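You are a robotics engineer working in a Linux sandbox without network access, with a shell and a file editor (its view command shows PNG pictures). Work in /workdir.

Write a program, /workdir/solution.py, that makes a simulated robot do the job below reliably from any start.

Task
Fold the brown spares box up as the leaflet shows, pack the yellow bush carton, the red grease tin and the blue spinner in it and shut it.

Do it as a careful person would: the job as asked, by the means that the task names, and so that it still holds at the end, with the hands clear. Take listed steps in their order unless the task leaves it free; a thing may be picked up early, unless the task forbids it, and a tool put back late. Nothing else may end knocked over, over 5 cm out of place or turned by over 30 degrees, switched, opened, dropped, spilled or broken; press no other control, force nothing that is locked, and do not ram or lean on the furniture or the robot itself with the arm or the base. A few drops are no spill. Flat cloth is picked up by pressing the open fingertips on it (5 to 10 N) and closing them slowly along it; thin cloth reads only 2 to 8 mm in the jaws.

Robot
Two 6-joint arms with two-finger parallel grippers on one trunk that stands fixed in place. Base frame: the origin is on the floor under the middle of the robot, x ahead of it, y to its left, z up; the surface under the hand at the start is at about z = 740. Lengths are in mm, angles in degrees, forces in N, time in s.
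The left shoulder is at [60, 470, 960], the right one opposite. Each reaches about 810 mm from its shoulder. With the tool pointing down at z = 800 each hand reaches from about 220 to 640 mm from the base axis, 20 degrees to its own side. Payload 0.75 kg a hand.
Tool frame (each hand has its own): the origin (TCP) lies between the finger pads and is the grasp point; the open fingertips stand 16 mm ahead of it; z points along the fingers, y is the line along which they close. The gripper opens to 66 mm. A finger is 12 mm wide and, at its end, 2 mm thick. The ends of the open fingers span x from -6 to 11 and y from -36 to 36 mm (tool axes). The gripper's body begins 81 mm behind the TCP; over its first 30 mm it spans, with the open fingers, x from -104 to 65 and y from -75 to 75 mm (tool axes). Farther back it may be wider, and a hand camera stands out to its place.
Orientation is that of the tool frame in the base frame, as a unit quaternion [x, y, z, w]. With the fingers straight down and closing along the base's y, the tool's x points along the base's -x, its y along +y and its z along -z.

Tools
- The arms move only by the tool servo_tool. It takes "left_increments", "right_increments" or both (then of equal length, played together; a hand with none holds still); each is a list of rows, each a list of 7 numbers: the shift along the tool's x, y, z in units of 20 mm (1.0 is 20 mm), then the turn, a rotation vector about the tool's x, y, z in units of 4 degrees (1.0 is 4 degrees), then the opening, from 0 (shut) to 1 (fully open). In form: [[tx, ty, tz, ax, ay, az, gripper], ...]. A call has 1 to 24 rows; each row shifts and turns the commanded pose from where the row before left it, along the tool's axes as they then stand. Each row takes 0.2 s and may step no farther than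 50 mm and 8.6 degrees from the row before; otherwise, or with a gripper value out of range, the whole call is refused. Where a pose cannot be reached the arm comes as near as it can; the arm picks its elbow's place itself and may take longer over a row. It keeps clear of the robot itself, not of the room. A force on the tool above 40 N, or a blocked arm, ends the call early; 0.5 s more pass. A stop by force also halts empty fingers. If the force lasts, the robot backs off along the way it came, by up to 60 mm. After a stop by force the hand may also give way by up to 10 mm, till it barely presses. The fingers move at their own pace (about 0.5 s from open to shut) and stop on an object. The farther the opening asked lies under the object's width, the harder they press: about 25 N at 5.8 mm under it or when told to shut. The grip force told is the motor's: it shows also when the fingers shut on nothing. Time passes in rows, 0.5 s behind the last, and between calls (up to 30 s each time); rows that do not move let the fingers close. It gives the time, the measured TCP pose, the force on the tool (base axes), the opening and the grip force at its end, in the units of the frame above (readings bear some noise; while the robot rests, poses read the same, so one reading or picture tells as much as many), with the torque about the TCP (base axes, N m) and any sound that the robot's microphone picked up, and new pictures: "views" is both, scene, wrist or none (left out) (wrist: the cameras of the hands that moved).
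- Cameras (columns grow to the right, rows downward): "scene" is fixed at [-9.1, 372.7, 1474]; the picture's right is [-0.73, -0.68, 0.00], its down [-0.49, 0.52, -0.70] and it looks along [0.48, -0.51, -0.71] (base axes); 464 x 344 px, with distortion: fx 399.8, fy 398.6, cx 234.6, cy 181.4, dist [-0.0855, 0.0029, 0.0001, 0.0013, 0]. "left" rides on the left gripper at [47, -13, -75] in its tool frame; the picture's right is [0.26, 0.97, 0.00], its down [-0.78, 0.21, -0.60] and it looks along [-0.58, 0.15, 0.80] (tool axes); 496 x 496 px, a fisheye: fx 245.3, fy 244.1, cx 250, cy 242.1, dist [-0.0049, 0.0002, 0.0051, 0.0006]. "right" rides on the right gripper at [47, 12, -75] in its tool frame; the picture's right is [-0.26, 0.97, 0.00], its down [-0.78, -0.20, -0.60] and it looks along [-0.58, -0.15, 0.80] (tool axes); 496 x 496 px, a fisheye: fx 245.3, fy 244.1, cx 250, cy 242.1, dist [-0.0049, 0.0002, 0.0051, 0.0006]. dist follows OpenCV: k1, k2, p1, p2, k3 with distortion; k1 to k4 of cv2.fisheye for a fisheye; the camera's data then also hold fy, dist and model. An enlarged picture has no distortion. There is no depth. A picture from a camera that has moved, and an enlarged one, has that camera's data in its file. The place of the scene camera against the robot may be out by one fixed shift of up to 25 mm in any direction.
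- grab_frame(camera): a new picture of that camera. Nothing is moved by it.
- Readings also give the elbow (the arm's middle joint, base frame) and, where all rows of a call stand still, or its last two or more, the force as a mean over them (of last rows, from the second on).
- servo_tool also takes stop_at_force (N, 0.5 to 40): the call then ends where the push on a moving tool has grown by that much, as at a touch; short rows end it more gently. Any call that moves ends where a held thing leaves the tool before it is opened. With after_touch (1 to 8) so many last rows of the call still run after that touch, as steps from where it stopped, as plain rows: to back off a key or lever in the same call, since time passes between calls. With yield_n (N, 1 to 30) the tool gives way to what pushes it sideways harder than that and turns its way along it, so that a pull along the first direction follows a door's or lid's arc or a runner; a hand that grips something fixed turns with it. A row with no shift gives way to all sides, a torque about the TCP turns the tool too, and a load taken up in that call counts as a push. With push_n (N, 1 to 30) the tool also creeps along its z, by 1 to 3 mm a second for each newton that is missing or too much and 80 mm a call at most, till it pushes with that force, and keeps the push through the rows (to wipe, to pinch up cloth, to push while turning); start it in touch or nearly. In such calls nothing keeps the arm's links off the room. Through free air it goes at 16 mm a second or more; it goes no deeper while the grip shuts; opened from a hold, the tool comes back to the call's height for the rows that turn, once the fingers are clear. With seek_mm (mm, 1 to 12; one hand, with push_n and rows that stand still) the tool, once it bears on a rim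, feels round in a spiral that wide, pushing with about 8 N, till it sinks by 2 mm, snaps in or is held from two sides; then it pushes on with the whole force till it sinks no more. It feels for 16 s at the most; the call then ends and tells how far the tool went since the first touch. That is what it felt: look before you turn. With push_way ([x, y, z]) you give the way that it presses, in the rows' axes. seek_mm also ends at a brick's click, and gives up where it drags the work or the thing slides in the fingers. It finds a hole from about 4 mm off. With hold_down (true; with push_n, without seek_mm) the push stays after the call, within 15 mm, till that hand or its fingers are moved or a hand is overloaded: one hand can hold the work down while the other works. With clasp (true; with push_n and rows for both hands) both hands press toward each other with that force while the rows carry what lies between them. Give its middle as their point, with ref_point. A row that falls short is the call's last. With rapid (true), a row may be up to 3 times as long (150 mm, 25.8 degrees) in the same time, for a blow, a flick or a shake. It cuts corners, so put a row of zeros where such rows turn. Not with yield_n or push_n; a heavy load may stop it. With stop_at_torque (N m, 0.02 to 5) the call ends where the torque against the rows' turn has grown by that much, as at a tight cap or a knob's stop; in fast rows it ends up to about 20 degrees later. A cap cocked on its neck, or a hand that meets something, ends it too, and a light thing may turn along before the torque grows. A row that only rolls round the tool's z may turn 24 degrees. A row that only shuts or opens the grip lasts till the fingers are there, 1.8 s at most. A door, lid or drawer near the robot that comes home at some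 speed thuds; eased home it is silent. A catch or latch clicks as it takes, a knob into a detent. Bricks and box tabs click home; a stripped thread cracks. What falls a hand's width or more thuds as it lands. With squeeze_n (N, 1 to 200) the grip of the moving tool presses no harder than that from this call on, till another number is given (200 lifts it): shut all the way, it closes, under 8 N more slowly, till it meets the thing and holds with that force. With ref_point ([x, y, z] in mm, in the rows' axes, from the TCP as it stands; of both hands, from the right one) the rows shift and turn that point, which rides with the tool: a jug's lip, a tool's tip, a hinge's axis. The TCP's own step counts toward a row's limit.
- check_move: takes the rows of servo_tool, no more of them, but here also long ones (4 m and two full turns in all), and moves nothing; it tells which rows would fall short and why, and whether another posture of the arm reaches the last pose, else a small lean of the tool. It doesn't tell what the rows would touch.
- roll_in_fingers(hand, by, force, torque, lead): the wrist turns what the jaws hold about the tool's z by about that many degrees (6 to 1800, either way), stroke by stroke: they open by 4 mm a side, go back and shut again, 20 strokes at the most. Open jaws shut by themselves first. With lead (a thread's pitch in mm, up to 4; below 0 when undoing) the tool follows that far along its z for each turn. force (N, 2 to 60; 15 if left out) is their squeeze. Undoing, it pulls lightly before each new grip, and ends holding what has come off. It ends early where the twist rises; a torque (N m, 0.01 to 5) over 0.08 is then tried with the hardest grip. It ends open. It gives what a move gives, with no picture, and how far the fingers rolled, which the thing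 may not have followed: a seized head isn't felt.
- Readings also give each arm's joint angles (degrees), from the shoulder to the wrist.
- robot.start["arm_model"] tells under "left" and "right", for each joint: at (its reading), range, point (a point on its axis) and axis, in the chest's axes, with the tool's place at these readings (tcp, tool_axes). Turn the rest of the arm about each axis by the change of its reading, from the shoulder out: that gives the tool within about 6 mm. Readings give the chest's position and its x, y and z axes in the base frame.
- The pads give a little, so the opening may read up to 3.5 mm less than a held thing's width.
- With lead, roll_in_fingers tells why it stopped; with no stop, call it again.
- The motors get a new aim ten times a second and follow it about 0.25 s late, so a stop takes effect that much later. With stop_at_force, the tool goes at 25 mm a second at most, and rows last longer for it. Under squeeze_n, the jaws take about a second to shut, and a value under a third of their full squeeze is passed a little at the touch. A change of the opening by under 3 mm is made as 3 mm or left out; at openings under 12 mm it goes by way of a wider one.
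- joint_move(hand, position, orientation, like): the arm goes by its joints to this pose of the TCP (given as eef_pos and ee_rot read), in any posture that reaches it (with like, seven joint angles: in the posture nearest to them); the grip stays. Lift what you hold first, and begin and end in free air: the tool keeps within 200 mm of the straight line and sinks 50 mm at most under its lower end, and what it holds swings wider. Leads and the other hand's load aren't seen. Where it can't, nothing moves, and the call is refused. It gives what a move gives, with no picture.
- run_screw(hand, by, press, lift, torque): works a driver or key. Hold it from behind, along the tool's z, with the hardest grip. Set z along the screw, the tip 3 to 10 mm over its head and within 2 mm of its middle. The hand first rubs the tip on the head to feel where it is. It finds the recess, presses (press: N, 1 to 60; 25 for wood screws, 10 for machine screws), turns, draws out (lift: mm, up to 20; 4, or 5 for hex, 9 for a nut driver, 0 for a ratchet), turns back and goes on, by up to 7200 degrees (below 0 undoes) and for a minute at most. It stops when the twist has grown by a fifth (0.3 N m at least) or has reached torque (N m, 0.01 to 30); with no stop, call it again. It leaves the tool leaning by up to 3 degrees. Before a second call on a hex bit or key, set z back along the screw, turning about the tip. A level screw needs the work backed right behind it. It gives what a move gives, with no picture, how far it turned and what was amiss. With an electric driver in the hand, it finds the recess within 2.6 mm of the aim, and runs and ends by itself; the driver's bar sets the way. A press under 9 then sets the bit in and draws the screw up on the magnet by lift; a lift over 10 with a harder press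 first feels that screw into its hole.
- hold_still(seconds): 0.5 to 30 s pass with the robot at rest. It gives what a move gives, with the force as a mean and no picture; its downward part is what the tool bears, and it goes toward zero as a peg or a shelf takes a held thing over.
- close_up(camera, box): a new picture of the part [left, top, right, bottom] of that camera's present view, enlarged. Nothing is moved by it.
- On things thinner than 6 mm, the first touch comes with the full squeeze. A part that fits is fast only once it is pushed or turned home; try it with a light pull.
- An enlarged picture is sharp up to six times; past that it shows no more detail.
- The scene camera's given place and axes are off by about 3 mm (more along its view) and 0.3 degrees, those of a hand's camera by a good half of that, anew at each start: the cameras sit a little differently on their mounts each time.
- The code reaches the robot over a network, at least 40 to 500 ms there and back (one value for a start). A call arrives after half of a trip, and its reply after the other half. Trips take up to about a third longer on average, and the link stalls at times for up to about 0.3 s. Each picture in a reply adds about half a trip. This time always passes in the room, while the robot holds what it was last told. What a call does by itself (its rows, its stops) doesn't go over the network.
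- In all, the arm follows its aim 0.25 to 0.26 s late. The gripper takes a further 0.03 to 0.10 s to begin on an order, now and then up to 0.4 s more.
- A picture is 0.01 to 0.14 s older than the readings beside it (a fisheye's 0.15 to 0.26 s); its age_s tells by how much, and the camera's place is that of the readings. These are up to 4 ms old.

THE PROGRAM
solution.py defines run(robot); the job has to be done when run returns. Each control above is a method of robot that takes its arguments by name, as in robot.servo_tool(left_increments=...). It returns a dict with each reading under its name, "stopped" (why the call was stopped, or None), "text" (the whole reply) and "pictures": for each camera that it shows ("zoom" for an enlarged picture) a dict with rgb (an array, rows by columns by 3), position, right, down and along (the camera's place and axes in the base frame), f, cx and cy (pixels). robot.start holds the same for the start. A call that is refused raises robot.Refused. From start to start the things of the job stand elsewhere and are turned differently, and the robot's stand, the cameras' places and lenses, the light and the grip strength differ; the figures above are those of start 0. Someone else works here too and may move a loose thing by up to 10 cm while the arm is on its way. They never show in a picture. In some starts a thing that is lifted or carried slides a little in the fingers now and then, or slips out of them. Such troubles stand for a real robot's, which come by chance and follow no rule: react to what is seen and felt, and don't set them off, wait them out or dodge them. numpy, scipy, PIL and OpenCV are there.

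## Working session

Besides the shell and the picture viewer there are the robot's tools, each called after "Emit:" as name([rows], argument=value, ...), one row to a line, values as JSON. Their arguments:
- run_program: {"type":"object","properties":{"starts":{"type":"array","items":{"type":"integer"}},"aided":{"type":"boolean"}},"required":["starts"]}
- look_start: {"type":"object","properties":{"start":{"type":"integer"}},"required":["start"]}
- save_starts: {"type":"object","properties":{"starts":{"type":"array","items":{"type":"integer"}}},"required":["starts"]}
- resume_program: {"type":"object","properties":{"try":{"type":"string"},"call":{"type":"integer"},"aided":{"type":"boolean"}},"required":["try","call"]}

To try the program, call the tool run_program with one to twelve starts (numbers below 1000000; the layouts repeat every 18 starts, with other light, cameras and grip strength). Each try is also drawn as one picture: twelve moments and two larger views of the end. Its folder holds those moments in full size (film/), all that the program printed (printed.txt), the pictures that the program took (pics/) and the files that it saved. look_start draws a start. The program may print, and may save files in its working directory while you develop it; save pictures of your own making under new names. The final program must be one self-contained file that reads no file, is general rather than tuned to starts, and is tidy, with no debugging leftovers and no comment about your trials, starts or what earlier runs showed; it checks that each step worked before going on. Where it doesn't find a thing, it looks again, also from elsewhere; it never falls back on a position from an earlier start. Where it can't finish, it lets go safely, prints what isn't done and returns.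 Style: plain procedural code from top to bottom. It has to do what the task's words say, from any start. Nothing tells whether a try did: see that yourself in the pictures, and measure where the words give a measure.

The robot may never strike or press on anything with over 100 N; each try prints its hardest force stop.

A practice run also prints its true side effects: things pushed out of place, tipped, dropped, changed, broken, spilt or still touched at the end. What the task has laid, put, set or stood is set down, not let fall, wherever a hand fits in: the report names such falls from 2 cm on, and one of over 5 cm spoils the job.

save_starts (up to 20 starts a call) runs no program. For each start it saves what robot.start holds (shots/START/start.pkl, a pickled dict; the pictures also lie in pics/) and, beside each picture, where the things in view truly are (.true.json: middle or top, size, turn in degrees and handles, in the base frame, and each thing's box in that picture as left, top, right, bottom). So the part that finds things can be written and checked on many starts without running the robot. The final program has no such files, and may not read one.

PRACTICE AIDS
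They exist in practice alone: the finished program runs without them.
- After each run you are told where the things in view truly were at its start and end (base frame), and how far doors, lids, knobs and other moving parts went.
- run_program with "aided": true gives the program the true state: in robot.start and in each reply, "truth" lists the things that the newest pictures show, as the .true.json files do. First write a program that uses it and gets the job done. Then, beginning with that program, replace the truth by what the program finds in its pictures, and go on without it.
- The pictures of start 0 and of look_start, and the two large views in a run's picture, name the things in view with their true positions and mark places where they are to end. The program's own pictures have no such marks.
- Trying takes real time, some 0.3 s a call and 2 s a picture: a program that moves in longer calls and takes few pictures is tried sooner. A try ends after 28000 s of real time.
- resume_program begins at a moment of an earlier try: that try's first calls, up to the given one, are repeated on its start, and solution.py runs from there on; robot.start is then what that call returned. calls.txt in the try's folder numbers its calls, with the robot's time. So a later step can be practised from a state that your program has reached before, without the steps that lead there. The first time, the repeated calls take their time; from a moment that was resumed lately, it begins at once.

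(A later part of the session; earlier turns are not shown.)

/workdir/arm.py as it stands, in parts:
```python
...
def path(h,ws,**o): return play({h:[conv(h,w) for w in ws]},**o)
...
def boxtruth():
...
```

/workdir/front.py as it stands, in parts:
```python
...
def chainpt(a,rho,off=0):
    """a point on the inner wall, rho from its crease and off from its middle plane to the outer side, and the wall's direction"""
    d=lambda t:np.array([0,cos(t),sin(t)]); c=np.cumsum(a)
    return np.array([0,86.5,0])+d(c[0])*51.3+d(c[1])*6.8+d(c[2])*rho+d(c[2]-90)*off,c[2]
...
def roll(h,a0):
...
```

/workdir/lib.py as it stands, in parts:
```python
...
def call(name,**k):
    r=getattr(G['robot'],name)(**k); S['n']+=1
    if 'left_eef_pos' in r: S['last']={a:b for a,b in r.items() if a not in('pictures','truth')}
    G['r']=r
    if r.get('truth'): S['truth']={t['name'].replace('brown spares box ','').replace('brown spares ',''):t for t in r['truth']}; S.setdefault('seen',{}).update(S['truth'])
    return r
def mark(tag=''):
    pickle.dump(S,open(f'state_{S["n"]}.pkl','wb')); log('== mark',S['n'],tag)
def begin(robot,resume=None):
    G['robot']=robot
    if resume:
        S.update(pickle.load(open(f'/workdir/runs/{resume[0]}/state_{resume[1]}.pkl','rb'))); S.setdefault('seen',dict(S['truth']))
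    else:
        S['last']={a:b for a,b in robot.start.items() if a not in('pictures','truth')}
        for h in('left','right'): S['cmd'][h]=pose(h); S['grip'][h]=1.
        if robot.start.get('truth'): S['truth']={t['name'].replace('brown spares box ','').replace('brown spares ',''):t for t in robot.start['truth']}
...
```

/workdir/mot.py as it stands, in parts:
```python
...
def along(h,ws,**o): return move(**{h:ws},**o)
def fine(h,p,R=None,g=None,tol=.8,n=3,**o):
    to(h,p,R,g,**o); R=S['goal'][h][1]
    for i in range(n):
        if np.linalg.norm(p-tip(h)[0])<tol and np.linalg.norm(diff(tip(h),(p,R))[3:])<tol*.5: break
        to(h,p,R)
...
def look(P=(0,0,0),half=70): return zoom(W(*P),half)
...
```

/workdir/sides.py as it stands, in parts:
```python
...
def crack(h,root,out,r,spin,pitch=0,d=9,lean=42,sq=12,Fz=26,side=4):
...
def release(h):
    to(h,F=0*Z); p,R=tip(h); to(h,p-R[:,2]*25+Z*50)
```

```bash
cd /workdir && cat fold.py stage.py sides.py ears.py front.py model.py solution.py last.sh
```

```text
from mot import *
sin=lambda a:np.sin(np.radians(a)); cos=lambda a:np.cos(np.radians(a))
def across(out,spin,pitch):
    if abs(out[0])>.5: out=X
    """hand down, fingers closing along out; pitch leans it about that line"""
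    return WR(rot(out,pitch)@rot(Z,spin)@DOWN)
def crack(h,root,out,r,d,spin,pitch=0,lean=45,sq=16,Fz=22,name='',dwell=0):
    R0=across(out,spin,pitch); root=W(*root,0); out=WR(np.array(out,float)); ax=np.cross(out,Z); dz=abs(R0[2,0])*5
    inner=root-out*d+Z*(1.5+dz)
    def at(l,g,p): return p+rot(ax,l)@out*g/2,rot(ax,l)@R0
    g=min(r+d+4.5,66); c,R=at(-2.1,g,inner)
    to(h,c+Z*60,R,g); fine(h,c+Z*4,R,n=4); to(h,c,R,F=-Fz*Z,step=1.5); sg(h,'down')
    g1=r+d-.5; p=tip(h)[0]; to(h,p-out*(g-g1)/2,R,0,squeeze_n=sq,rest=3); sg(h,'pinch')
    g1=gap(h); inner=tip(h)[0]-rot(ax,-2)@out*g1/2; d=g1-r+.5
    for L in(np.arange(2,25,4),np.linspace(28,lean,4)):
        along(h,[(*at(l,d*cos(l)+np.sqrt(r*r-(d*sin(l+2))**2)-.5,inner),0) for l in L],rest=0); sg(h,'lean')
    if dwell: call('hold_still',seconds=dwell)
    p,R=tip(h); y=rot(ax,lean)@out; g=min(gap(h)+8,66)
    to(h,p+y*4+Z*2,R,g,F=0*Z); along(h,[(p+y*4-R[:,2]*25+Z*10,R),(p+Z*70,rot(ax,lean/2)@R0)]); sg(h,'off')
def hook(h,root,out,r,a0,a1,spin,pitch=0,dwell=20,lean=-8,g=36):
    R0=across(out,spin,pitch); root=W(*root,0); out=WR(np.array(out,float)); ax=np.cross(out,Z); R=rot(ax,lean)@R0; y=rot(ax,lean)@out
    deep=min(12,r*sin(a0)-3); up=rot(ax,lean-5)@Z
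    def at(a):
        e=rot(ax,a)@out; n=rot(ax,a)@Z
        pad=root+e*r-n*1.5-up*deep if a<90+lean-5 else root+e*(r-deep)-n*(1.5+abs(R[2,0])*5*max(0,-cos(a)))
        return pad-y*g/2,R,g
    c=at(a0)[0]; to(h,c+out*6+Z*50,R,g); fine(h,c+out*5,R,tol=1.2); sg(h,'beside')
    for A in(np.linspace(a0,70,8),np.linspace(76,115,6),np.linspace(120,a1,6)):
        along(h,[(*at(a),rot(ax,a)@Z*3.5+rot(ax,a)@out*(-2 if a<60 else 0)) for a in A]); sg(h,'fold')
    to(h,*at(a1)); sg(h,'fold')
    call('hold_still',seconds=dwell); sg(h,'held')
    along(h,[(*at(a),0*Z) for a in np.linspace(a1,70,8)]+[(at(70)[0]+Z*45,)]); sg(h,'off')
from fold import *
def facing(h,y):
    """hand down, closing along y, turned the way that keeps the wrist roll small"""
    c=[tool(-Z,s*np.array(y,float)) for s in(1,-1)]; want=rot(Z,-40 if h=='left' else 40)@DOWN
    return max(c,key=lambda R:R[:,1]@want[:,1])
def reach(h,p,R,lim=565):
    for a in np.arange(0,46,2.):
        c=min((rot(R[:,1],s*a)@R for s in(1,-1)),key=lambda Q:np.linalg.norm(p-216*Q[:,2]-SHOULDER[h]))
        if np.linalg.norm(p-216*c[:,2]-SHOULDER[h])<lim: return c,a
    return c,99
def park():
    T=S['truth']; b=T['black work board']['centre']; h='left'; xs=max(b[0]-120,300); ys=max(b[1]+390+45,290)
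    for k,n in enumerate(('yellow bush carton','red grease tin','blue spinner')):
        t=T[n]; p=np.array(t['centre'],float)
        ys_=[rot(Z,t['yaw'])@Y] if k==0 else [X]
        R0=facing(h,ys_[0]); R,a=reach(h,p,R0); c=p-Z*5
        to(h,c+Z*80,R,66); fine(h,c+Z*25,R,tol=2); to(h,c,R,step=10); grip(h,0,sq=8,rows=6); sg(h,'grip')
        d=np.array([xs,ys+80*(2-k),740+6.]); R2=facing(h,X)@R0.T@R
        along(h,[(c+Z*70,R),(d+Z*70,R2),(d+Z*10,R2)]); sg(h,'over'); to(h,d,R2,step=4); grip(h,66,rows=3); to(h,d+Z*70)
def drag(goal,yaw=0,F=10):
    h='right'; c=W(0,-75,1.5); R=WR(rot(Z,90)@DOWN)
    to(h,c+Z*60,R,66); fine(h,c+Z*5,R); to(h,c,R,F=-F*Z,step=2.5); sg(h,'press')
    Rg=rot(Z,yaw); g=np.array([*goal,749.5])+Rg@[0,-75,1.5]; d=unit(g-c)
    to(h,g,Rg@rot(Z,90)@DOWN,F=-F*Z+d*F*.4,step=12); sg(h,'dragged'); to(h,F=0*Z); to(h,g+Z*70)
def yaw(): return np.degrees(np.arctan2(S['box'][0][1,0],S['box'][0][0,0]))

MID=-75j
def slid(t,q,c,d,n=8):
    """box place t and heading q (complex) after its edge point c has been pushed by d"""
    for i in range(n):
        r=q*(c-MID); p=t+q*c; q=q*np.exp(1j*(np.conj(r)*d/n).imag/(155**2+abs(r)**2)); t=p+d/n-q*c
    return t,q
def square(goal=390+0j):
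    h='right'
    for k in range(9):
        t=complex(*S['box'][1][:2]); q=np.exp(1j*np.radians(yaw())); log('box',S['box'][1],yaw()); e=goal-t
        if abs(e.real)<9 and e.imag<12 and abs(yaw())<2.5: return True
        cost=lambda t,q:(t-goal).real**2+((t-goal).imag*(.4 if (t-goal).imag<0 else 1))**2+(300*np.angle(q))**2
        spots=[(-343j,1j)]+[(complex(s*u,v),-s) for s in(-1,1) for u,v in((120,-235),(130.8,-120),(132.3,-70),(132.3,-20),(132.3,40))]
        _,c,n,d=min(((cost(*slid(t,q,c,d)),c,n,d) for c,n in spots for a in np.radians(np.arange(-24,25,4)) for L in np.arange(8,141,6) for d in[q*n*np.exp(1j*a)*L]),key=lambda r:r[0])
        log('   push',c,np.round(d),'expect',np.round(slid(t,q,c,d)[0]),np.degrees(np.angle(slid(t,q,c,d)[1])))
        n=WR(np.array([n.real,n.imag,0.])); d=np.array([d.real,d.imag,0]); p=W(c.real,c.imag,0)
        R0=rot(np.cross(n,Z),5)@facing(h,n); y=R0[:,1]*np.sign(R0[:,1]@n); R,a=reach(h,p+y*33,R0,560); p=p+y*33+Z*(6*sin(a)-.4)
        to(h,p-n*14+Z*60,R,66); fine(h,p-n*14+Z*4,R,tol=1.2); along(h,[(p-n*12,R),(p-n*3,R)],step=3); sg(h,'down')
        for s in np.linspace(0,1,int(np.linalg.norm(d)/25)+2)[1:]: to(h,p+d*s,R,step=4); sg(h,'  pushed')
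        along(h,[(p+d-n*6+Z*4,R),(p+d-n*8+Z*60,R)]); boxtruth()
from stage import *
def need(ok,why):
    if not ok: look(); raise RuntimeError(why)
def crack(h,root,out,r,spin,pitch=0,d=9,lean=42,sq=12,Fz=26,side=4):
    R0=across(out,spin,pitch); root=W(*root,0); out=WR(np.array(out,float)); ax=np.cross(out,Z); dz=5*sin(abs(pitch))
    def pose_(l,g,p): return p+rot(ax,l)@out*g/2,rot(ax,l)@R0
    inner=root-out*d+Z*(1.5+dz); g=min(r+d+4.5,66); c,R=pose_(-1.7,g,inner); down=at(-out*g/2,-Fz*Z)
    to(h,c+Z*60,R,g); fine(h,c+Z*4,R,n=4); along(h,[(c,R),(c,R,None,down*.3),(c,R,None,down)],step=2); sg(h,'down')
    bias=0
    for k in range(4):
        p,Q=tip(h); y=Q[:,1]*np.sign(Q[:,1]@out); low=-y[2]*g; log('   outer tip low by',low)
        if abs(low-1.9)<.45: break
        bias+=np.degrees((low-1.9)/g)*.8; to(h,c,rot(ax,bias)@R)
    R=rot(ax,bias)@R
    g1=r+d-.5; inner=tip(h)[0]-y*g/2; c=pose_(-1.7,g1,inner)[0]
    to(h,c,R,0,down+six(-out*side*.8),squeeze_n=sq,rest=4); sg(h,'pinch')
    need(abs(gap(h)-g1)<6,'no pinch')
    g1=gap(h); inner=tip(h)[0]-y*g1/2; d=g1-r+.5
    k=lambda l:np.interp(l,[14,24],[1,.8])
    ws=[(*pose_(l,d*cos(l)+np.sqrt(r*r-(d*sin(l+2))**2)-.5,inner),0,down*k(l)+at(rot(ax,l)@out*g/2,rot(ax,l)@(Z*np.interp(l,[-2,12,25],[0,6,3])-out*side*k(l)))) for l in np.linspace(2,lean,11)]
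    along(h,ws,rest=0,squeeze_n=sq); sg(h,'lean')
    p,R=ws[-1][:2]; y=rot(ax,lean)@out; w=(66-g1)/2+1; S['grip'][h]=1
    along(h,[(p+y*w,R,66,down*.3),(p+y*w+Z*3,R,66,0*Z),(p+y*w-R[:,2]*20+Z*10,R),(p+Z*60,R0)],squeeze_n=200); sg(h,'off')
def sweep(h,root,out,r,a0,a1,spin,pitch=0,dwell=20,lean=1,g=60):
    R0=across(out,spin,pitch); root=W(*root,0); out=WR(np.array(out,float)); ax=np.cross(out,Z); R=rot(ax,-lean)@R0; y=rot(ax,-lean)@out
    deep=min(11,r*sin(a0)-3); up=rot(ax,-lean-5)@Z; dz=Z*6*sin(abs(pitch))
    def at(a):
        e=rot(ax,a)@out; n=rot(ax,a)@Z
        return root+(e*r-up*deep if a<85-lean else e*(r-deep))-n*1.5-y*g/2+dz,R,g
    c=at(a0)[0]; to(h,c+out*14+Z*25,R,g); fine(h,c+out*7,R,tol=1.2); sg(h,'beside'); to(h,c,R,step=3)
    for A in(np.linspace(a0,45,6),np.linspace(50,75,5),np.linspace(82,115,5),np.linspace(120,a1,6)):
        along(h,[(*at(a),rot(ax,a)@(Z*3.5-out*np.interp(a,[40,70],[6,0]))) for a in A]); sg(h,'fold')
    to(h,*at(a1)); sg(h,'fold')
    call('hold_still',seconds=dwell); sg(h,'held')
    along(h,[(*at(a),0*Z) for a in np.linspace(a1,70,8)]+[(at(70)[0]+Z*45,)]); sg(h,'off')
def release(h):
    to(h,F=0*Z); p,R=tip(h); to(h,p-R[:,2]*25+Z*50)
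from sides import *
def nearer(h,p,R,deg):
    """R leaned by deg toward the shoulder"""
    return rot(np.cross(Z,SHOULDER[h]-p),deg)@R
def ear(h,su,sv,side,a0,a1,spin,dwell=20,rho=36,z=31):
    def at(a,s):
        up=np.array([su*cos(s),0,sin(s)]); n=np.array([-su*sin(s),0,cos(s)]); d=sv*Y*cos(a)+n*sin(a); m=n*cos(a)-sv*Y*sin(a)
        p=W(su*81.5,sv*83.5)+WR(up*z+d*rho); R=WR(tool(-up,m*su*np.sign(spin)))
        return p,nearer(h,p,R,3) if su>0 else R
    s=87.5; c,R=at(a0,side)[0],at(a0,s)[1]; to(h,c+Z*60,R,30); fine(h,c+Z*30,R,tol=2); fine(h,c,R,step=10,n=1); grip(h,0,sq=16,rows=5); sg(h,'grasp')
    along(h,[at(a,s) for a in np.linspace(a0,80,12)]); sg(h,'twist'); along(h,[at(a,s) for a in np.linspace(86,a1,9)]); sg(h,'twist')
    call('hold_still',seconds=dwell); sg(h,'held')
    along(h,[at(a,s) for a in np.linspace(a1,88,8)]); grip(h,20,sq=200,rows=2); to(h,at(88,s)[0]+Z*60); sg(h,'off')
from ears import *
def lift(h,v0,sv,path,g=44,lean=5):
    out=WR(sv*Y); ax=np.cross(out,Z); R=rot(ax,-lean)@WR(DOWN); y=rot(ax,-lean)@out*g/2; c=W(0,v0,-1.2)-y
    to(h,c+out*8+Z*50,R,g); fine(h,c+out*8+Z*3,R); to(h,c+out*7-Z,R,step=2); sg(h,'down')
    along(h,[(c,R),(c,R,None,-out*5-Z*2)],step=2); sg(h,'push')
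    along(h,[(c-out*d+Z*z,R,g,-out*P+Z*L) for d,z,P,L in path],rest=0,step=6); sg(h,'lift')
    p=tip(h)[0]; to(h,p+out*15+Z*15,F=0*Z); sg(h,'off')
FRONT=[(0,3,7,0),(2,14,9,-1),(8,30,12,-3),(14,40,12,-3.5),(22,47,9,-3),(30,52,6,-3)]
def chainpt(a,rho,off=0):
    """a point on the inner wall, rho from its crease and off from its middle plane to the outer side, and the wall's direction"""
    d=lambda t:np.array([0,cos(t),sin(t)]); c=np.cumsum(a)
    return np.array([0,86.5,0])+d(c[0])*51.3+d(c[1])*6.8+d(c[2])*rho+d(c[2]-90)*off,c[2]
def raise_front(h,top):
    Rt=lambda phi:WR(rot(X,phi-90)@DOWN); g=24; R=Rt(48); y=WR(rot(X,-42)@Y)*g/2; rho=22
    c=W(0,196,1.5)
    to(h,c-y+WR(Y*12+Z*40),R,g); fine(h,c-y+WR(Y*6)+Z*2,R); to(h,W(0,183,1)-y,R,step=4); sg(h,'under')
    along(h,[(W(*chainpt((2,a,3),r,2)[0])-y,R,g,WR(Z*2-Y*2)) for a,r in((16,35),(25,28),(34,24),(43,rho))]); sg(h,'ramp')
    to(h,W(*chainpt((2,43,3),rho)[0]),R,0,squeeze_n=20,rest=4); sg(h,'grasp')
    for A in((5,10,15,20,25),(32,40,50,60),(70,80,91)):
        ws=[]
        for a in A:
            p,phi=chainpt((a,np.interp(a,[2,45,90],[46,15,0]),0),rho); ws.append((W(*p),Rt(phi),0,WR(rot(X,a)@Z*np.interp(a,[0,15,30],[2,4,2.5]))))
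        along(h,ws); sg(h,'raise')
def bend_top(h):
    R=WR(DOWN); grip(h,12,sq=200,rows=2); fine(h,W(0,83,53),R,12,F=0*Z,step=10); to(h,W(0,86,53),R,0,rest=4); sg(h,'deep')
    call('hold_still',seconds=10)
    def at(a,t): p,phi=chainpt((a,t,0),-5); return W(*p),WR(rot(X,phi-90)@DOWN),0
    for A in(((80,10),(70,20),(60,30)),((50,45),(42,60)),((36,72),(30,82))):
        along(h,[at(*a) for a in A]); sg(h,'bend')
    call('hold_still',seconds=20)
    along(h,[at(38,65),at(45,48)]); grip(h,24,rows=2); p,R=tip(h); to(h,p-R[:,2]*70); sg(h,'let go')
def roll(h,a0):
    R=WR(DOWN)
    def at(a,rho,back=None,off=2.5):
        p,phi=chainpt(a,rho,off); p=p+Y*(1 if phi<200 else 0); g=min(56,back-p[1]) if back else 56
        return W(*(p+Y*g/2)),R,g,WR(rot(X,phi)@Z*2.5*np.array([0,phi<200,1]))
    c=at(a0,26,off=18)[0]; to(h,c+Z*40,R,56); to(h,c,R); sg(h,'behind')
    along(h,[at(np.array(a0)+(np.array([91,60,15])-a0)*t,26) for t in np.linspace(0,1,8)]); sg(h,'up')
    along(h,[at((91,t,i),26,95) for t,i in((70,16),(80,18),(88,22))]); sg(h,'over'); look((0,60,30),40)
    for A in(((35,28),(45,30)),((55,32),(65,34)),((75,36),(82,37))):
        along(h,[at((90,90,i),r,88.5) for i,r in A],squeeze_n=25); sg(h,'down')
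    look((0,60,30),40)
    to(h,W(0,83.1,13),R,0,0*Z,rest=4); sg(h,'pinch')
    grip(h,30,sq=200,rows=3); sg(h,'open'); to(h,W(0,83,110)); sg(h,'off')
import numpy as np, cv2
from scipy.spatial.transform import Rotation as Rot
from dev import project
ZB=749.5; HT=1.5
def mirror(poly): return [(-u,v) for u,v in poly][::-1]
SIDE=[(81.5,-83.5),(132.3,-83.5),(132.3,83.5),(81.5,83.5)]
EARF=[(85,83.5),(130.8,83.5),(130.8,123),(120.8,143),(85,143)]
EARB=[(u,-v) for u,v in EARF][::-1]
WING=[(77.5,-294.5),(120,-278),(120,-192),(112,-175),(103,-161),(95,-151.5),(86,-146),(77.5,-144.5)]
# name: parent, hinge point, hinge axis, outline (counter-clockwise, flat blank)
PANELS={
 'base':(None,None,None,[(-81.5,-86.5),(81.5,-86.5),(81.5,86.5),(-81.5,86.5)]),
 'sideF':('base',(81.5,0),(0,-1),SIDE),'sideN':('base',(-81.5,0),(0,1),mirror(SIDE)),
 'earFF':('sideF',(0,83.5),(1,0),EARF),'earNF':('sideN',(0,83.5),(1,0),mirror(EARF)),
 'earFB':('sideF',(0,-83.5),(-1,0),EARB),'earNB':('sideN',(0,-83.5),(-1,0),mirror(EARB)),
 'front':('base',(0,86.5),(1,0),[(-81.5,86.5),(81.5,86.5),(83,93),(83,137.8),(-83,137.8),(-83,93)]),
 'top':('front',(0,137.8),(1,0),[(-79,137.8),(79,137.8),(79,144.6),(-79,144.6)]),
 'inner':('top',(0,144.6),(1,0),[(-79,144.6),(79,144.6),(76,193.8),(62,193.8),(60,196.8),(30,196.8),(28,193.8),(-28,193.8),(-30,196.8),(-60,196.8),(-62,193.8),(-76,193.8)]),
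 'back':('base',(0,-86.5),(-1,0),[(-81.5,-138),(81.5,-138),(81.5,-86.5),(-81.5,-86.5)]),
 'lid':('back',(0,-138),(-1,0),[(-77.5,-301),(77.5,-301),(77.5,-138),(-77.5,-138)]),
 'wingF':('lid',(77.5,0),(0,-1),WING),'wingN':('lid',(-77.5,0),(0,1),mirror(WING)),
 'tuck':('lid',(0,-301),(-1,0),[(-61,-343),(61,-343),(72,-301),(-72,-301)])}
SLOTS=[[(26.5,77.5),(26.5,82.3),(63,82.3),(63,77.5)]]; SLOTS.append(mirror(SLOTS[0]))
def frames(ang):
    F={}
    for n,(par,pt,ax,_) in PANELS.items():
        if par is None: F[n]=(np.eye(3),np.zeros(3)); continue
        r=Rot.from_rotvec(np.array([*ax,0.])*np.radians(ang.get(n,0))).as_matrix(); p=np.array([*pt,0.])
        R,t=F[par]; F[n]=(R@r,R@(p-r@p)+t)
    return F
def inside(poly,P):
    poly=np.array(poly,float); a=poly; b=np.roll(poly,-1,0); x=P[:,:1]; y=P[:,1:2]
    c=((a[:,1]>y)!=(b[:,1]>y))&(x<(b[:,0]-a[:,0])*(y-a[:,1])/(b[:,1]-a[:,1]+1e-12)+a[:,0])
    return c.sum(1)%2==1
def samples(step=5):
    out=[]
    for n,(_,_,_,poly) in PANELS.items():
        for pl in [poly]+(SLOTS if n=='base' else []):
            pl=np.array(pl,float)
            for a,b in zip(pl,np.roll(pl,-1,0)):
                L=np.linalg.norm(b-a); k=int(L/step)
                if L<4: continue
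                k=max(k,1); t=(b-a)/L
                for i in range(k):
                    p=a+(b-a)*(i+.5)/k; q=(p+np.array([t[1],-t[0]])*.7)[None]
                    crease=pl.shape[0]==len(poly) and np.allclose(pl,poly) and any(inside(P[3],q)[0] for m,P in PANELS.items() if m!=n)
                    out.append((n,p,t,crease))
    return out
SM=samples()
if __name__=='__main__':
    from PIL import Image
    im=np.array(Image.open('rect.png')); 
    for n,p,t,cr in SM:
        x=(p[0]/1.005+ (899-502)/3+17.3-150+150)*3; 
        x=(p[0]/1.005)*3+(899-502); y=646.5-p[1]/1.005*3
        cv2.circle(im,(int(x),int(y)),2,(0,0,255) if cr else (255,0,0),-1)
    Image.fromarray(np.rot90(im)).save('v.png')
import sys; sys.path.insert(0,'/workdir')
from front import *
@guarded
def run(robot):
    begin(robot,('050_start11',253)); bend_top('left'); boxtruth(); mark()
    roll('left',(now('fw'),now('top'),now('in'))); look((0,60,30),40); mark()
d=$(ls -d /workdir/runs/*/ | tail -1); echo $d; cut -c1-230 $d/log.txt | tail -${1:-70}; n=${2:-9}; f=$(ls $d/pics/*${3:-zoom}.png 2>/dev/null| tail -$n); [ -n "$f" ] && python3 /workdir/tile.py 3 ${4:-1} $f; tail -5 $d/printed.txt | cut -c1-300
```

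```bash
cd /workdir && ./last.sh 60; ls runs/052_start11 runs/052_start11/pics; ls pics start0 start0/pics; cat dev.py cal.py tile.py
```

```text
/workdir/runs/052_start11/
259 deep l [ 2.6 85.1 57.8] err [ 2.6 -0.9  4.8] [-0.5 -0.3  0.3] F [ 5. -3. 18.] g 3.4 5.8 | box[-0. -0.  0.] y-4 t0 fw=91 in=5 eFF=96 sF=81 eNB=-12 eNF=101 sN=85
261 bend l [  2.7 113.3  51. ] err [2.7 1.2 4.8] [-0.2 -0.3  0.2] F [10. -9.  1.] g 2.9 4.6 | box[-0. -0.  0.] y-4 t0 fw=62 in=21 eFF=85 sF=81 eNB=-12 eNF=85 sN=85 top=6
262 bend l [  2.6 127.5  40.9] err [2.6 3.3 4.8] [ 0.1 -0.4  0.4] F [-10.  12.   7.] g 4.0 8.1 | box[-0. -0.  0.] y-4 t0 fw=44 in=39 eFF=85 sF=81 eNB=-12 eNF=85 sN=85 top=13
263 bend l [  2.9 134.6  30.9] err [2.9 4.3 3.6] [0.3 0.  0.3] F [-10.  13.   8.] g 2.4 25.7 | box[-0. -0.  0.] y-4 t0 fw=29 in=56 eFF=85 sF=81 eNB=-12 eNF=85 sN=85 top=28
267 let go l [  2.4 120.6 110. ] err [-0.7 -2.4 -1.1] [-0.   0.3 -0.2] F [ 2. -2. -7.] g 24.1 0.0 | box[-0. -0.  0.] y-4 t0 fw=43 in=32 eFF=85 sF=81 eNB=-12 eNF=85 sN=85 top=14
== mark 267 
269 behind l [ -1.9 175.6  65.8] err [-1.9  0.3 -0.5] [ 0.   0.3 -0.5] F [ 1. -1.  3.] g 56.3 0.1 | box[-0.  0.  0.] y-4 t0 fw=43 in=32 eFF=85 sF=81 eNB=-12 eNF=85 sN=85 top=14
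270 up l [ 0.7 85.5 62.4] err [ 0.7  1.5 -0.9] [ 0.4  0.2 -0.1] F [-10.  14.   3.] g 55.9 0.0 | box[-0.  0.  0.] y-4 t0 fw=91 in=53 eFF=94 sF=81 eNB=-12 eNF=97 sN=84 top=28
271 over l [ 2.4 74.4 48.5] err [2.4 0.  4.1] [-0.  -0.1 -0. ] F [-2.  4. 12.] g 40.1 0.0 | box[-0.  0.  0.] y-4 t0 fw=91 in=81 eFF=93 sF=81 eNB=-12 eNF=97 sN=84 top=28
273 down l [ 2.4 71.7 39.4] err [ 2.4 -0.9  7.5] [-0.4 -0.3  0.3] F [ 1. -0. 15.] g 32.2 0.5 | box[-0.  0.  0.] y-4 t0 fw=91 in=97 eFF=92 sF=83 eNB=-12 eNF=93 sN=84 top=28
274 down l [ 2.8 73.2 33.9] err [ 2.8 -2.6 12.4] [-0.6 -0.5 -0.3] F [ 1. -2. 20.] g 28.3 14.9 | box[-0.  0.  0.] y-4 t0 fw=91 in=107 eFF=92 sF=84 eNB=-12 eNF=92 sN=84 top=29
275 down l [ 2.7 76.6 31.5] err [ 2.7 -3.7 16.4] [-1.  -0.8 -0. ] F [ 2. -2. 18.] g 22.6 19.8 | box[-0.  0.  0.] y-4 t0 fw=89 in=114 eFF=90 sF=85 eNB=-12 eNF=90 sN=85 top=34
277 pinch l [ 3.4 83.1 25.5] err [ 3.4 -0.  12.5] [-0.6 -0.8 -0.4] F [-1.  1. 19.] g 8.2 25.0 | box[-0.  0.  0.] y-4 t0 fw=91 in=123 eFF=90 sF=88 eNB=-12 eNF=90 sN=88 top=56
278 open l [ 0.4 83.6 14.6] err [0.4 0.5 1.6] [-0.2 -0.3 -0.5] F [ 1. -2.  7.] g 30.4 1.3 | box[-0.  0.  0.] y-4 t0 fw=90 in=117 eFF=90 sF=88 eNB=-12 eNF=90 sN=88 top=48
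279 off l [  0.3  82.1 110.9] err [ 0.3 -0.9  0.9] [0.1 0.  0.3] F [ 2. -1. -7.] g 30.1 0.0 | box[-0.  0.  0.] y-4 t0 fw=52 in=68 eFF=85 sF=82 eNB=-12 eNF=85 sN=87 top=26
== mark 280 
runs/052_start11:
calls.txt
film
film.png
log.txt
pics
printed.txt
solution.py
state_267.pkl
state_280.pkl
trace.pkl

runs/052_start11/pics:
314_zoom.json
314_zoom.png
334_zoom.json
334_zoom.png
338_zoom.json
338_zoom.png
342_zoom.json
342_zoom.png
pics:

start0:
pics

start0/pics:
000_left.json
000_left.png
000_right.json
000_right.png
000_scene.json
000_scene.png
import numpy as np, cv2, pickle, json
from scipy.spatial.transform import Rotation as Rot
np.set_printoptions(precision=1, suppress=True, linewidth=160)
def project(pic,P):
    P=np.asarray(P,float); d=P-pic['position']
    x=d@np.asarray(pic['right']); y=d@np.asarray(pic['down']); z=d@np.asarray(pic['along'])
    m=pic.get('model'); f=pic['f']; fy=pic.get('fy',f)
    if m=='fisheye':
        r=np.hypot(x,y)+1e-9; t=np.arctan2(r,z); k=pic['dist']
        td=t*(1+k[0]*t**2+k[1]*t**4+k[2]*t**6+k[3]*t**8); a=x/r*td; b=y/r*td
    else:
        a=x/z; b=y/z
        if m=='radial':
            k=pic['dist']; r2=a*a+b*b; s=1+k[0]*r2+k[1]*r2**2+k[4]*r2**3
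            a,b=a*s+2*k[2]*a*b+k[3]*(r2+2*a*a), b*s+k[2]*(r2+2*b*b)+2*k[3]*a*b
    return np.stack([f*a+pic['cx'],fy*b+pic['cy']],-1)
def loadpic(path):
    from PIL import Image
    p=json.load(open(path+'.json')); p={k:(np.array(v) if isinstance(v,list) else v) for k,v in p.items()}
    p['rgb']=np.array(Image.open(path+'.png').convert('RGB')); return p
import sys,pickle
from model import *
np.set_printoptions(precision=1, suppress=True, linewidth=200)
from PIL import Image
E_=[s for s in SM if not s[3]]
P0=np.array([[*s[1],HT] for s in E_]); N0=np.array([[s[2][1],-s[2][0],0] for s in E_])
def fingermask(pic):
    g=cv2.GaussianBlur(pic['rgb'].astype(np.float32).max(2),(0,0),1); return g
def fit(pic,tcp,Rb,tb,x0=None,draw=None):
    rgb=pic['rgb'].astype(np.float32)
    L=cv2.GaussianBlur(rgb[...,0],(0,0),.7)
    W=P0@Rb.T+tb; WN=N0@Rb.T
    def cam(x):
        R=Rot.from_rotvec(np.radians(x[3:])).as_matrix(); c=dict(pic)
        c['position']=tcp+x[:3]+R@(pic['position']-tcp)
        for k in('right','down','along'): c[k]=R@pic[k]
        return c
    x=np.zeros(6) if x0 is None else x0.copy()
    for rng in (24,18,12,8,6,4,3,2,2):
        c=cam(x); q=project(c,W); t=project(c,W+np.cross([0,0,1],WN)*.5)-q; n=np.c_[t[:,1],-t[:,0]]; n/=np.linalg.norm(n,axis=1)[:,None]
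        n*=np.sign(((project(c,W+WN*.5)-q)*n).sum(1))[:,None]
        s=np.arange(-rng-1,rng+1.01,.5); Q=(q[:,None]+n[:,None]*s[None,:,None]).astype(np.float32)
        pr=cv2.remap(L,Q[...,0],Q[...,1],cv2.INTER_LINEAR)
        g=(pr[:,:-4]-pr[:,4:]); ss=s[2:-2]; k=np.argmax(g*np.exp(-.5*(ss/rng)**2),1); i=np.arange(len(q))
        kk=np.clip(k,1,g.shape[1]-2); d=ss[kk]+.5*np.clip(.5*(g[i,kk-1]-g[i,kk+1])/(g[i,kk-1]-2*g[i,kk]+g[i,kk+1]-1e-6),-1,1)
        ok=(g[i,k]>15)&(np.linalg.norm(q-[pic['cx'],pic['cy']],axis=1)<250)&(q>3).all(1)&(q<492).all(1)&(pr[i,np.minimum(k+7,len(s)-1)]>38)
        tgt=q+n*d[:,None]
        for it in range(4):
            f=lambda x:((project(cam(x),W)-tgt)*n).sum(1)[ok]
            r=f(x); J=np.stack([(f(x+e*.01)-r)/.01 for e in np.eye(6)],1); w=1/(1+(r/(rng/5))**2)**2
            x=x-np.linalg.solve((J.T*w)@J+np.eye(6)*1e-2,(J.T*w)@r)
    r=f(x)
    if draw is not None:
        im=pic['rgb'].copy()
        for p,o in zip(project(cam(x),W),ok):
            if 0<p[0]<495 and 0<p[1]<495: im[int(p[1]+.5),int(p[0]+.5)]=(0,255,0) if o else (255,0,0)
        draw.append(im)
    return x,(np.abs(r)<1).sum(),ok.sum(),np.median(np.abs(r))
def boxpose(T):
    c=np.array(T['box']['centre'],float); num=0;den=0
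    A=[];B=[]
    for k,uv in(('box',(0,0)),('right side',(-107,0)),('left side',(107,0)),('front wall',(0,112.2)),('back wall',(0,-112.2)),('inner wall',(0,169.5)),('lid',(0,-219.5)),('lid flap',(0,-321.5)),('wall top',(0,141.2)),('right back ear',(-107.5,-111.5)),('left back ear',(107.5,-111.5))):
        if k in T: A.append(complex(*uv)); B.append(complex(*T[k]['centre'][:2]))
    A=np.array(A);B=np.array(B); z=np.sum((B-B.mean())*np.conj(A-A.mean())); z/=abs(z); t=B.mean()-z*A.mean()
    return Rot.from_rotvec([0,0,np.angle(z)]).as_matrix(),np.array([t.real,t.imag,ZB])
if __name__=='__main__':
    data,T=pickle.load(open(sys.argv[1]+'/cal.pkl','rb')); Rb,tb=boxpose(T); ims=[]; out=[]
    for h,r,pic in data:
        tcp=np.array(r[h+'_eef_pos']); R=Rot.from_quat(r[h+'_ee_rot']).as_matrix()
        x,a,b,m=fit(pic,tcp,Rb,tb,draw=ims); out.append((h,r,x,a,b,m))
        print(h[0],x[:3],x[3:],'tool',R.T@x[:3],R.T@x[3:],a,b,round(m,2),np.array(r[h+'_joint angles'])[[0,1,3,4,5,6]].round())
    pickle.dump(out,open(sys.argv[1]+'/err.pkl','wb'))
    Image.fromarray(np.vstack([np.hstack(ims[i*3:i*3+3]) for i in range(2)])).save('v.png')
import sys, numpy as np
from PIL import Image, ImageDraw
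def tile(files,out,cols=3,scale=1.0):
    ims=[Image.open(f).convert('RGB') for f in files]
    if scale!=1: ims=[i.resize((int(i.width*scale),int(i.height*scale)),Image.LANCZOS) for i in ims]
    w=max(i.width for i in ims); h=max(i.height for i in ims)
    rows=(len(ims)+cols-1)//cols
    o=Image.new('RGB',(w*min(cols,len(ims)),h*rows))
    for k,i in enumerate(ims):
        ImageDraw.Draw(i).text((3,3),files[k].split('/')[-1][:-4],fill=(255,255,0))
        o.paste(i,((k%cols)*w,(k//cols)*h))
    o.save(out)
if __name__=='__main__':
    tile(sys.argv[3:],'/workdir/v.png',int(sys.argv[1]),float(sys.argv[2]))
```

View /workdir/v.png

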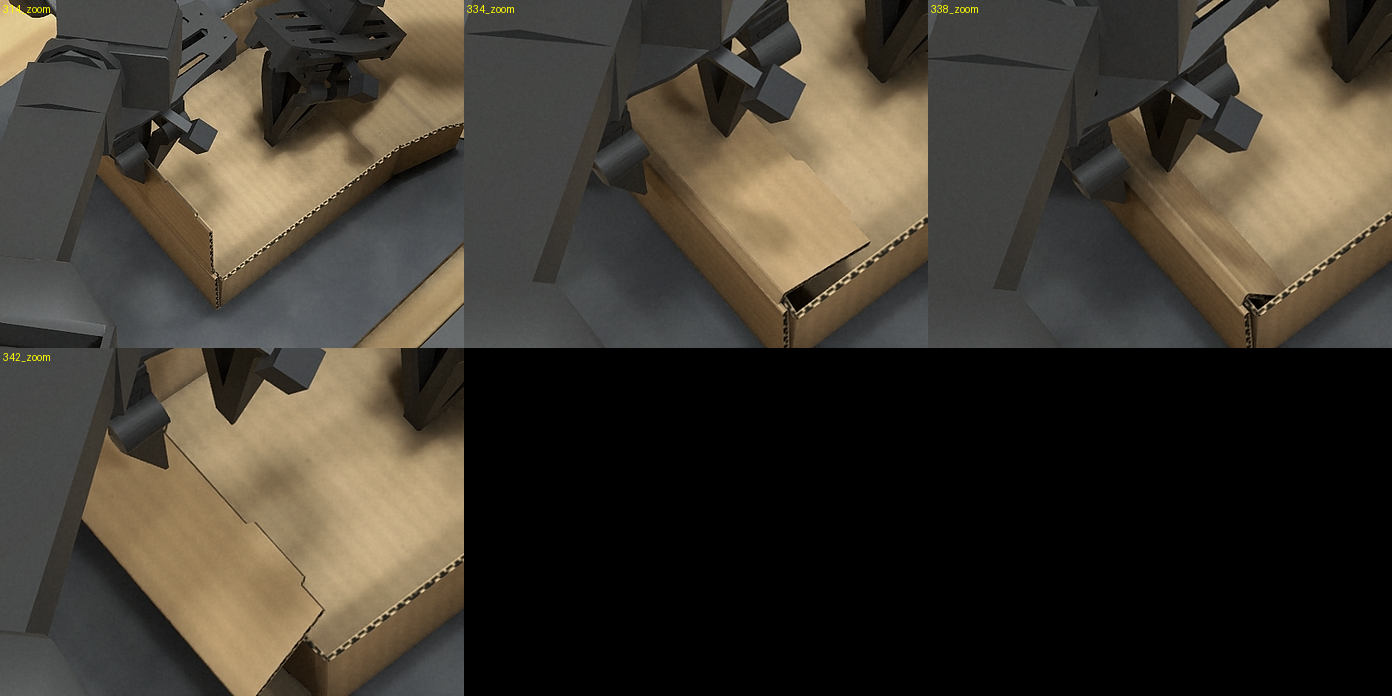

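View /workdir/start0/pics/000_scene.png

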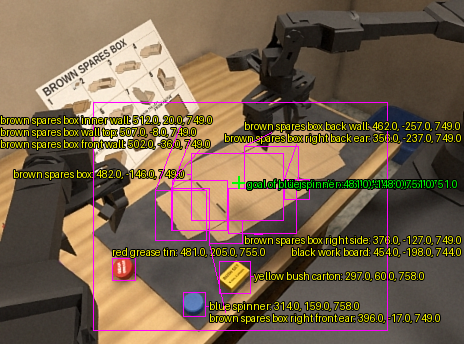

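```bash
cd /workdir && cat runs/046_start11/solution.py runs/050_start11/solution.py; cut -c1-200 runs/050_start11/log.txt; cut -c1-200 runs/046_start11/log.txt | tail -5
cat > solution.py <<'E'
import sys; sys.path.insert(0,'/workdir')
from front import *
@guarded
def run(robot):
    begin(robot,('046_start11',226)); boxtruth()
    release('right'); to('right',W(0,-150,170),WR(rot(X,20)@DOWN))
    crack('left',(0,137.8),Y,56,0,d=4.5,lean=32); look((0,100,20),50); mark()
E
```

```text
import sys; sys.path.insert(0,'/workdir')
from front import *
@guarded
def run(robot):
    begin(robot,('045_start11',211))
    ear('left',1,1,now('sF'),-1,143,-90); look(); boxtruth(); mark()
    lift('left',86.5,107.3,1,30,0); look(); mark()
import sys; sys.path.insert(0,'/workdir')
from front import *
@guarded
def run(robot):
    begin(robot,('046_start11',226)); to('left',W(0,220,120)); release('right'); hold('right',0,-30,WR(rot(X,38)@DOWN),18); to('right',F=-18*Z+Y*2); mark()
    lift('left',193.8,1,FRONT); boxtruth(); mark(); need(now('top')+now('in')>8,'flat')
    raise_front('left',now('top')); look(); mark()
235 hold r [ -0.3 -31.5   2.5] err [ 0.  -0.1 -0.2] [-0.4 -0.3 -0.2] F [ 4.  3. 13.] g 0.0 20.1 | box[ 0. -0.  0.] y-4 t0 eFF=85 sF=82 eNB=-12 eNF=85 sN=86
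== mark 236 
241 down l [  1.1 178.3   1. ] err [ 1.1 -0.6  1.3] [ 0.  -0.3  0.1] F [-9.  7.  4.] g 43.9 0.1 | box[ 0. -0.  0.] y-4 t0 eFF=85 sF=82 eNB=-12 eNF=85 sN=86
242 push l [  0.2 170.8   1.2] err [ 0.2 -1.1  0.5] [-0.1  0.1  0.6] F [-6. 10.  9.] g 45.2 3.8 | box[ 0. -0.  0.] y-4 t0 eFF=85 sF=82 eNB=-12 eNF=85 sN=86
243 lift l [  2.5 136.4  53.1] err [ 2.5 -5.5  0.4] [-0.9 -1.  -0.4] F [-7. 11.  3.] g 44.4 0.9 | box[ 1. -2.  0.] y-4 t0 fw=3 in=52 eFF=85 sF=82 eNB=-12 eNF=85 sN=86 top=17
244 off l [  3.6 151.6  66.8] err [ 1.2  0.2 -1.3] [ 0.1 -0.   0.2] F [ 9. -9. -5.] g 43.8 0.1 | box[ 1. -2.  0.] y-4 t0 in=24 eFF=85 sF=82 eNB=-12 eNF=85 sN=86 top=3
== mark 244 
247 under l [ -0.3 173.6   9.2] err [-0.3 -0.5  0.2] [ 0.1 -0.2  0.3] F [-7.  3.  5.] g 23.8 0.0 | box[-0. -0.  0.] y-4 t0 in=21 eFF=85 sF=82 eNB=-12 eNF=85 sN=86 top=2
248 ramp l [  1.3 150.   31.4] err [1.3 0.1 1.8] [-0.1  0.  -0.2] F [ 1.  2. -8.] g 24.2 1.2 | box[-0. -0.  0.] y-4 t0 fw=7 in=32 eFF=85 sF=82 eNB=-12 eNF=85 sN=86 top=8
249 grasp l [  1.4 156.4  25.5] err [ 1.4 -0.9  2.6] [-0.1 -0.2  0.3] F [2. 1. 3.] g 2.1 19.6 | box[-0. -0.  0.] y-4 t0 fw=10 in=31 eFF=85 sF=82 eNB=-12 eNF=85 sN=86 top=8
250 raise l [  0.5 148.   44.6] err [ 0.5 -1.7 -0.5] [0.1 0.1 0.2] F [  2.  -0. -11.] g 2.1 19.4 | box[-0. -0.  0.] y-4 t0 fw=29 in=21 eFF=85 sF=82 eNB=-12 eNF=85 sN=86 top=5
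251 raise l [  0.2 122.4  69.4] err [ 0.2  0.4 -2.1] [0.3 0.2 0.1] F [-10.   8.  -4.] g 2.1 19.6 | box[-0. -0.  1.] y-4 t0 fw=60 in=10 eFF=85 sF=82 eNB=-12 eNF=85 sN=86 top=2
252 raise l [ 0.9 85.8 77.9] err [ 0.9  0.7 -2.2] [0.1 0.  0.2] F [-11.  17.   0.] g 2.2 19.7 | box[-0. -0.  0.] y-4 t0 fw=90 in=3 eFF=90 sF=82 eNB=-12 eNF=90 sN=85
== mark 253 
234 push l [ -0.8 194.3  -0.3] err [-0.8 -1.5 -0.1] [-0.   0.1  0. ] F [0. 6. 3.] g 0.0 18.1 | box[ 0. -0.  0.] y-4 t0 eFF=85 sF=82 eNB=-12 eNF=85 sN=86
235 lift l [ -9.3 182.2  13.1] err [ -9.3 -13.    1.9] [-0.3  0.7 -1.4] F [ 5. -3. -8.] g 0.0 18.2 | box[ 0. -0.  0.] y-4 t0 eFF=85 sF=82 eNB=-12 eNF=85 sN=86
236 lift l [ -5.3 177.8  37.6] err [ -5.3 -12.8   4. ] [-0.8  0.2 -1.2] F [ 2. -1. -8.] g 0.0 18.2 | box[ 0. -0.  0.] y-4 t0 eFF=85 sF=82 eNB=-12 eNF=85 sN=86
237 lift l [ -5.  166.5  64.9] err [-5.  -8.6  0.8] [-0.1  0.1 -0.8] F [ 0. -0. -7.] g 0.0 18.1 | box[ 0. -0.  0.] y-4 t0 eFF=85 sF=82 eNB=-12 eNF=85 sN=86
== mark 238 
```

Emit:
resume_program(try="046_start11", call=226, aided=true)

```text
start 11: the program ran to its end; ended at 586 s after 14 calls; force stops 0; side effects: none; picture: runs/053_start11/film.png
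truly, at the start (base frame, mm): brown spares box middle [402.0, -103.0, 749.0], turned -180.0 degrees; yellow bush carton middle [435.0, 186.0, 758.0], turned -17.0 degrees; brown spares box inside top [402.0, -105.0, 751.0], turned -180.0 degrees; red grease tin middle [329.0, 254.0, 755.0], turned -84.0 degrees; blue spinner middle [360.0, 171.0, 758.0], turned -111.0 degrees; brown spares box right side middle [295.0, -103.0, 749.0], turned to -0.0 degrees (shut 90.0, open 0.0); black work board middle [402.0, -150.0, 744.0], turned -90.0 degrees; brown spares box right front ear middle [295.0, 9.0, 749.0], turned to -0.0 degrees (shut 90.0, open 0.0); brown spares box front wall middle [402.0, 9.0, 749.0], turned to -0.0 degrees (shut 90.0, open 0.0); brown spares box right back ear middle [295.0, -215.0, 749.0], turned to 0.0 degrees (shut 90.0, open 0.0); brown spares box back wall middle [402.0, -216.0, 749.0], turned to -0.0 degrees (shut 90.0, open 0.0); brown spares box wall top middle [402.0, 38.0, 749.0], turned to 0.0 degrees (shut 90.0, open 0.0); brown spares box left side middle [509.0, -103.0, 749.0], turned to -0.0 degrees (shut 90.0, open 0.0); brown spares box inner wall middle [402.0, 66.0, 749.0], turned to 0.0 degrees (shut 90.0, open 0.0); brown spares box left front ear middle [509.0, 9.0, 749.0], turned to -0.0 degrees (shut 90.0, open 0.0); purple plug middle [493.0, 341.0, 746.0], turned 90.0 degrees
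truly, at the end (base frame, mm): brown spares box middle [389.0, -16.0, 750.0], turned 176.0 degrees; yellow bush carton middle [296.0, 446.0, 750.0], turned -90.0 degrees; brown spares box inside top [389.0, -18.0, 751.0], turned 176.0 degrees; red grease tin middle [299.0, 371.0, 750.0], turned -81.0 degrees; blue spinner middle [298.0, 288.0, 750.0], turned -110.0 degrees; brown spares box inner wall middle [401.0, 153.0, 753.0], turned to 6.5 degrees (shut 90.0, open 0.0); brown spares box wall top middle [399.0, 125.0, 750.0], turned to 0.6 degrees (shut 90.0, open 0.0); brown spares box front wall middle [397.0, 96.0, 749.0], turned to -0.0 degrees (shut 90.0, open 0.0); brown spares box left front ear middle [451.0, 66.0, 779.0], turned to 85.0 degrees (shut 90.0, open 0.0); brown spares box right front ear middle [341.0, 75.0, 777.0], turned to 82.4 degrees (shut 90.0, open 0.0); brown spares box left back ear middle [467.0, -133.0, 775.0], turned to -0.7 degrees (shut 90.0, open 0.0); brown spares box back wall middle [382.0, -128.0, 749.0], turned to -0.0 degrees (shut 90.0, open 0.0); brown spares box right back ear middle [293.0, -121.0, 774.0], turned to -12.0 degrees (shut 90.0, open 0.0); brown spares box left side middle [474.0, -22.0, 775.0], turned to 82.2 degrees (shut 90.0, open 0.0); black work board middle [402.0, -151.0, 744.0], turned -90.0 degrees; brown spares box right side middle [306.0, -10.0, 775.0], turned to 85.5 degrees (shut 90.0, open 0.0)
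truly, parts that move: brown spares box right side turns from 90 (shut) to 0 (open) degrees: -0 at the start, -0 to 85.6 on the way, 85.5 at the end; brown spares box right front ear turns from 90 (shut) to 0 (open) degrees: -0 at the start, -0 to 85.3 on the way, 82.4 at the end; brown spares box front wall turns from 90 (shut) to 0 (open) degrees: -0 at the start, -0.1 to -0 on the way, -0 at the end; brown spares box right back ear turns from 90 (shut) to 0 (open) degrees: 0 at the start, -12 to 0 on the way, -12 at the end; brown spares box back wall turns from 90 (shut) to 0 (open) degrees: -0 at the start, -0 to -0 on the way, -0 at the end; brown spares box wall top turns from 90 (shut) to 0 (open) degrees: 0 at the start, 0 to 13.8 on the way, 0.6 at the end; brown spares box left side turns from 90 (shut) to 0 (open) degrees: -0 at the start, -0 to 82.2 on the way, 82.2 at the end; brown spares box inner wall turns from 90 (shut) to 0 (open) degrees: 0 at the start, 0 to 24.6 on the way, 6.5 at the end
```

```bash
cd /workdir && ./last.sh 60
```

```text
/workdir/runs/053_start11/
236 down l [ -0.9 167.4   1.2] err [-0.9  1.6  0.6] [ 0.1  0.  -0.1] F [-2.  1. 22.] g 65.5 1.1 | box[ 0. -0.  0.] y-4 t0 eFF=85 sF=82 eNB=-12 eNF=85 sN=86
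   outer tip low by 1.8099794661998807
237 pinch l [ -1.5 164.2   1.2] err [-0.5 -0.7  0. ] [-0.  -0.1  0.5] F [-2.  4. 20.] g 59.1 9.7 | box[0. 1. 0.] y-4 t0 eFF=85 sF=82 eNB=-12 eNF=85 sN=86
238 lean l [ -0.4 157.9  17.3] err [ 1.1 -1.6 -0.2] [-1.3 -0.5  0.1] F [-14.  20.  26.] g 56.6 10.0 | box[ 0. -0.  0.] y-4 t0 in=25 eFF=85 sF=82 eNB=-12 eNF=85 sN=86 top=14
239 off l [ -0.2 159.9  78.4] err [1.3 0.4 0.9] [ 0.2 -0.   0.3] F [ 12. -12.  -4.] g 66.0 0.1 | box[-0. -4.  1.] y-4 t0 in=6 eFF=85 sF=82 eNB=-12 eNF=82 sN=86
== mark 240 
```

```bash
cd /workdir && cat >> front.py <<'E'
def iron(h,a0,lean=30,F=22):
    def at(a,f,l=lean,rho=9,off=1.5):
        R=WR(rot(X,-l)@rot(Z,90)@DOWN); return W(*(chainpt(a,rho,off)[0]+rot(X,-l)@Y*8)),R,30,R[:,2]*f
    c,R=at(a0,0,off=16)[:2]; to(h,c+Z*50+WR(Y*15),R,30); fine(h,c,R,tol=1.5); sg(h,'behind')
    along(h,[at(np.array(a0)+(np.array([91,10,25])-a0)*t,3) for t in np.linspace(0,1,8)]); sg(h,'up')
    along(h,[at((91,14,33),9),at((91,18,42),15)]); sg(h,'load')
    for z,v,l,f in((57,83,lean,F),(54.5,81.5,lean-5,F),(53,80,lean-15,F)):
        R=WR(rot(X,-l)@rot(Z,90)@DOWN); to(h,W(0,v,z),R,30,R[:,2]*f,step=1.5,rest=2); sg(h,'iron')
    look((0,60,30),40); call('hold_still',seconds=15); to(h,F=0*Z); along(h,[(W(0,90,66),),(W(0,130,90),),(W(0,185,100),)]); sg(h,'off')
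E
cat > solution.py <<'E'
import sys; sys.path.insert(0,'/workdir')
from front import *
@guarded
def run(robot):
    begin(robot,('051_start11',257)); boxtruth()
    iron('left',(now('fw'),now('top'),now('in'))); boxtruth(); mark()
    roll('left',(now('fw'),now('top'),now('in'))); look((0,60,30),40); mark()
E
```

```text
(no output)
```

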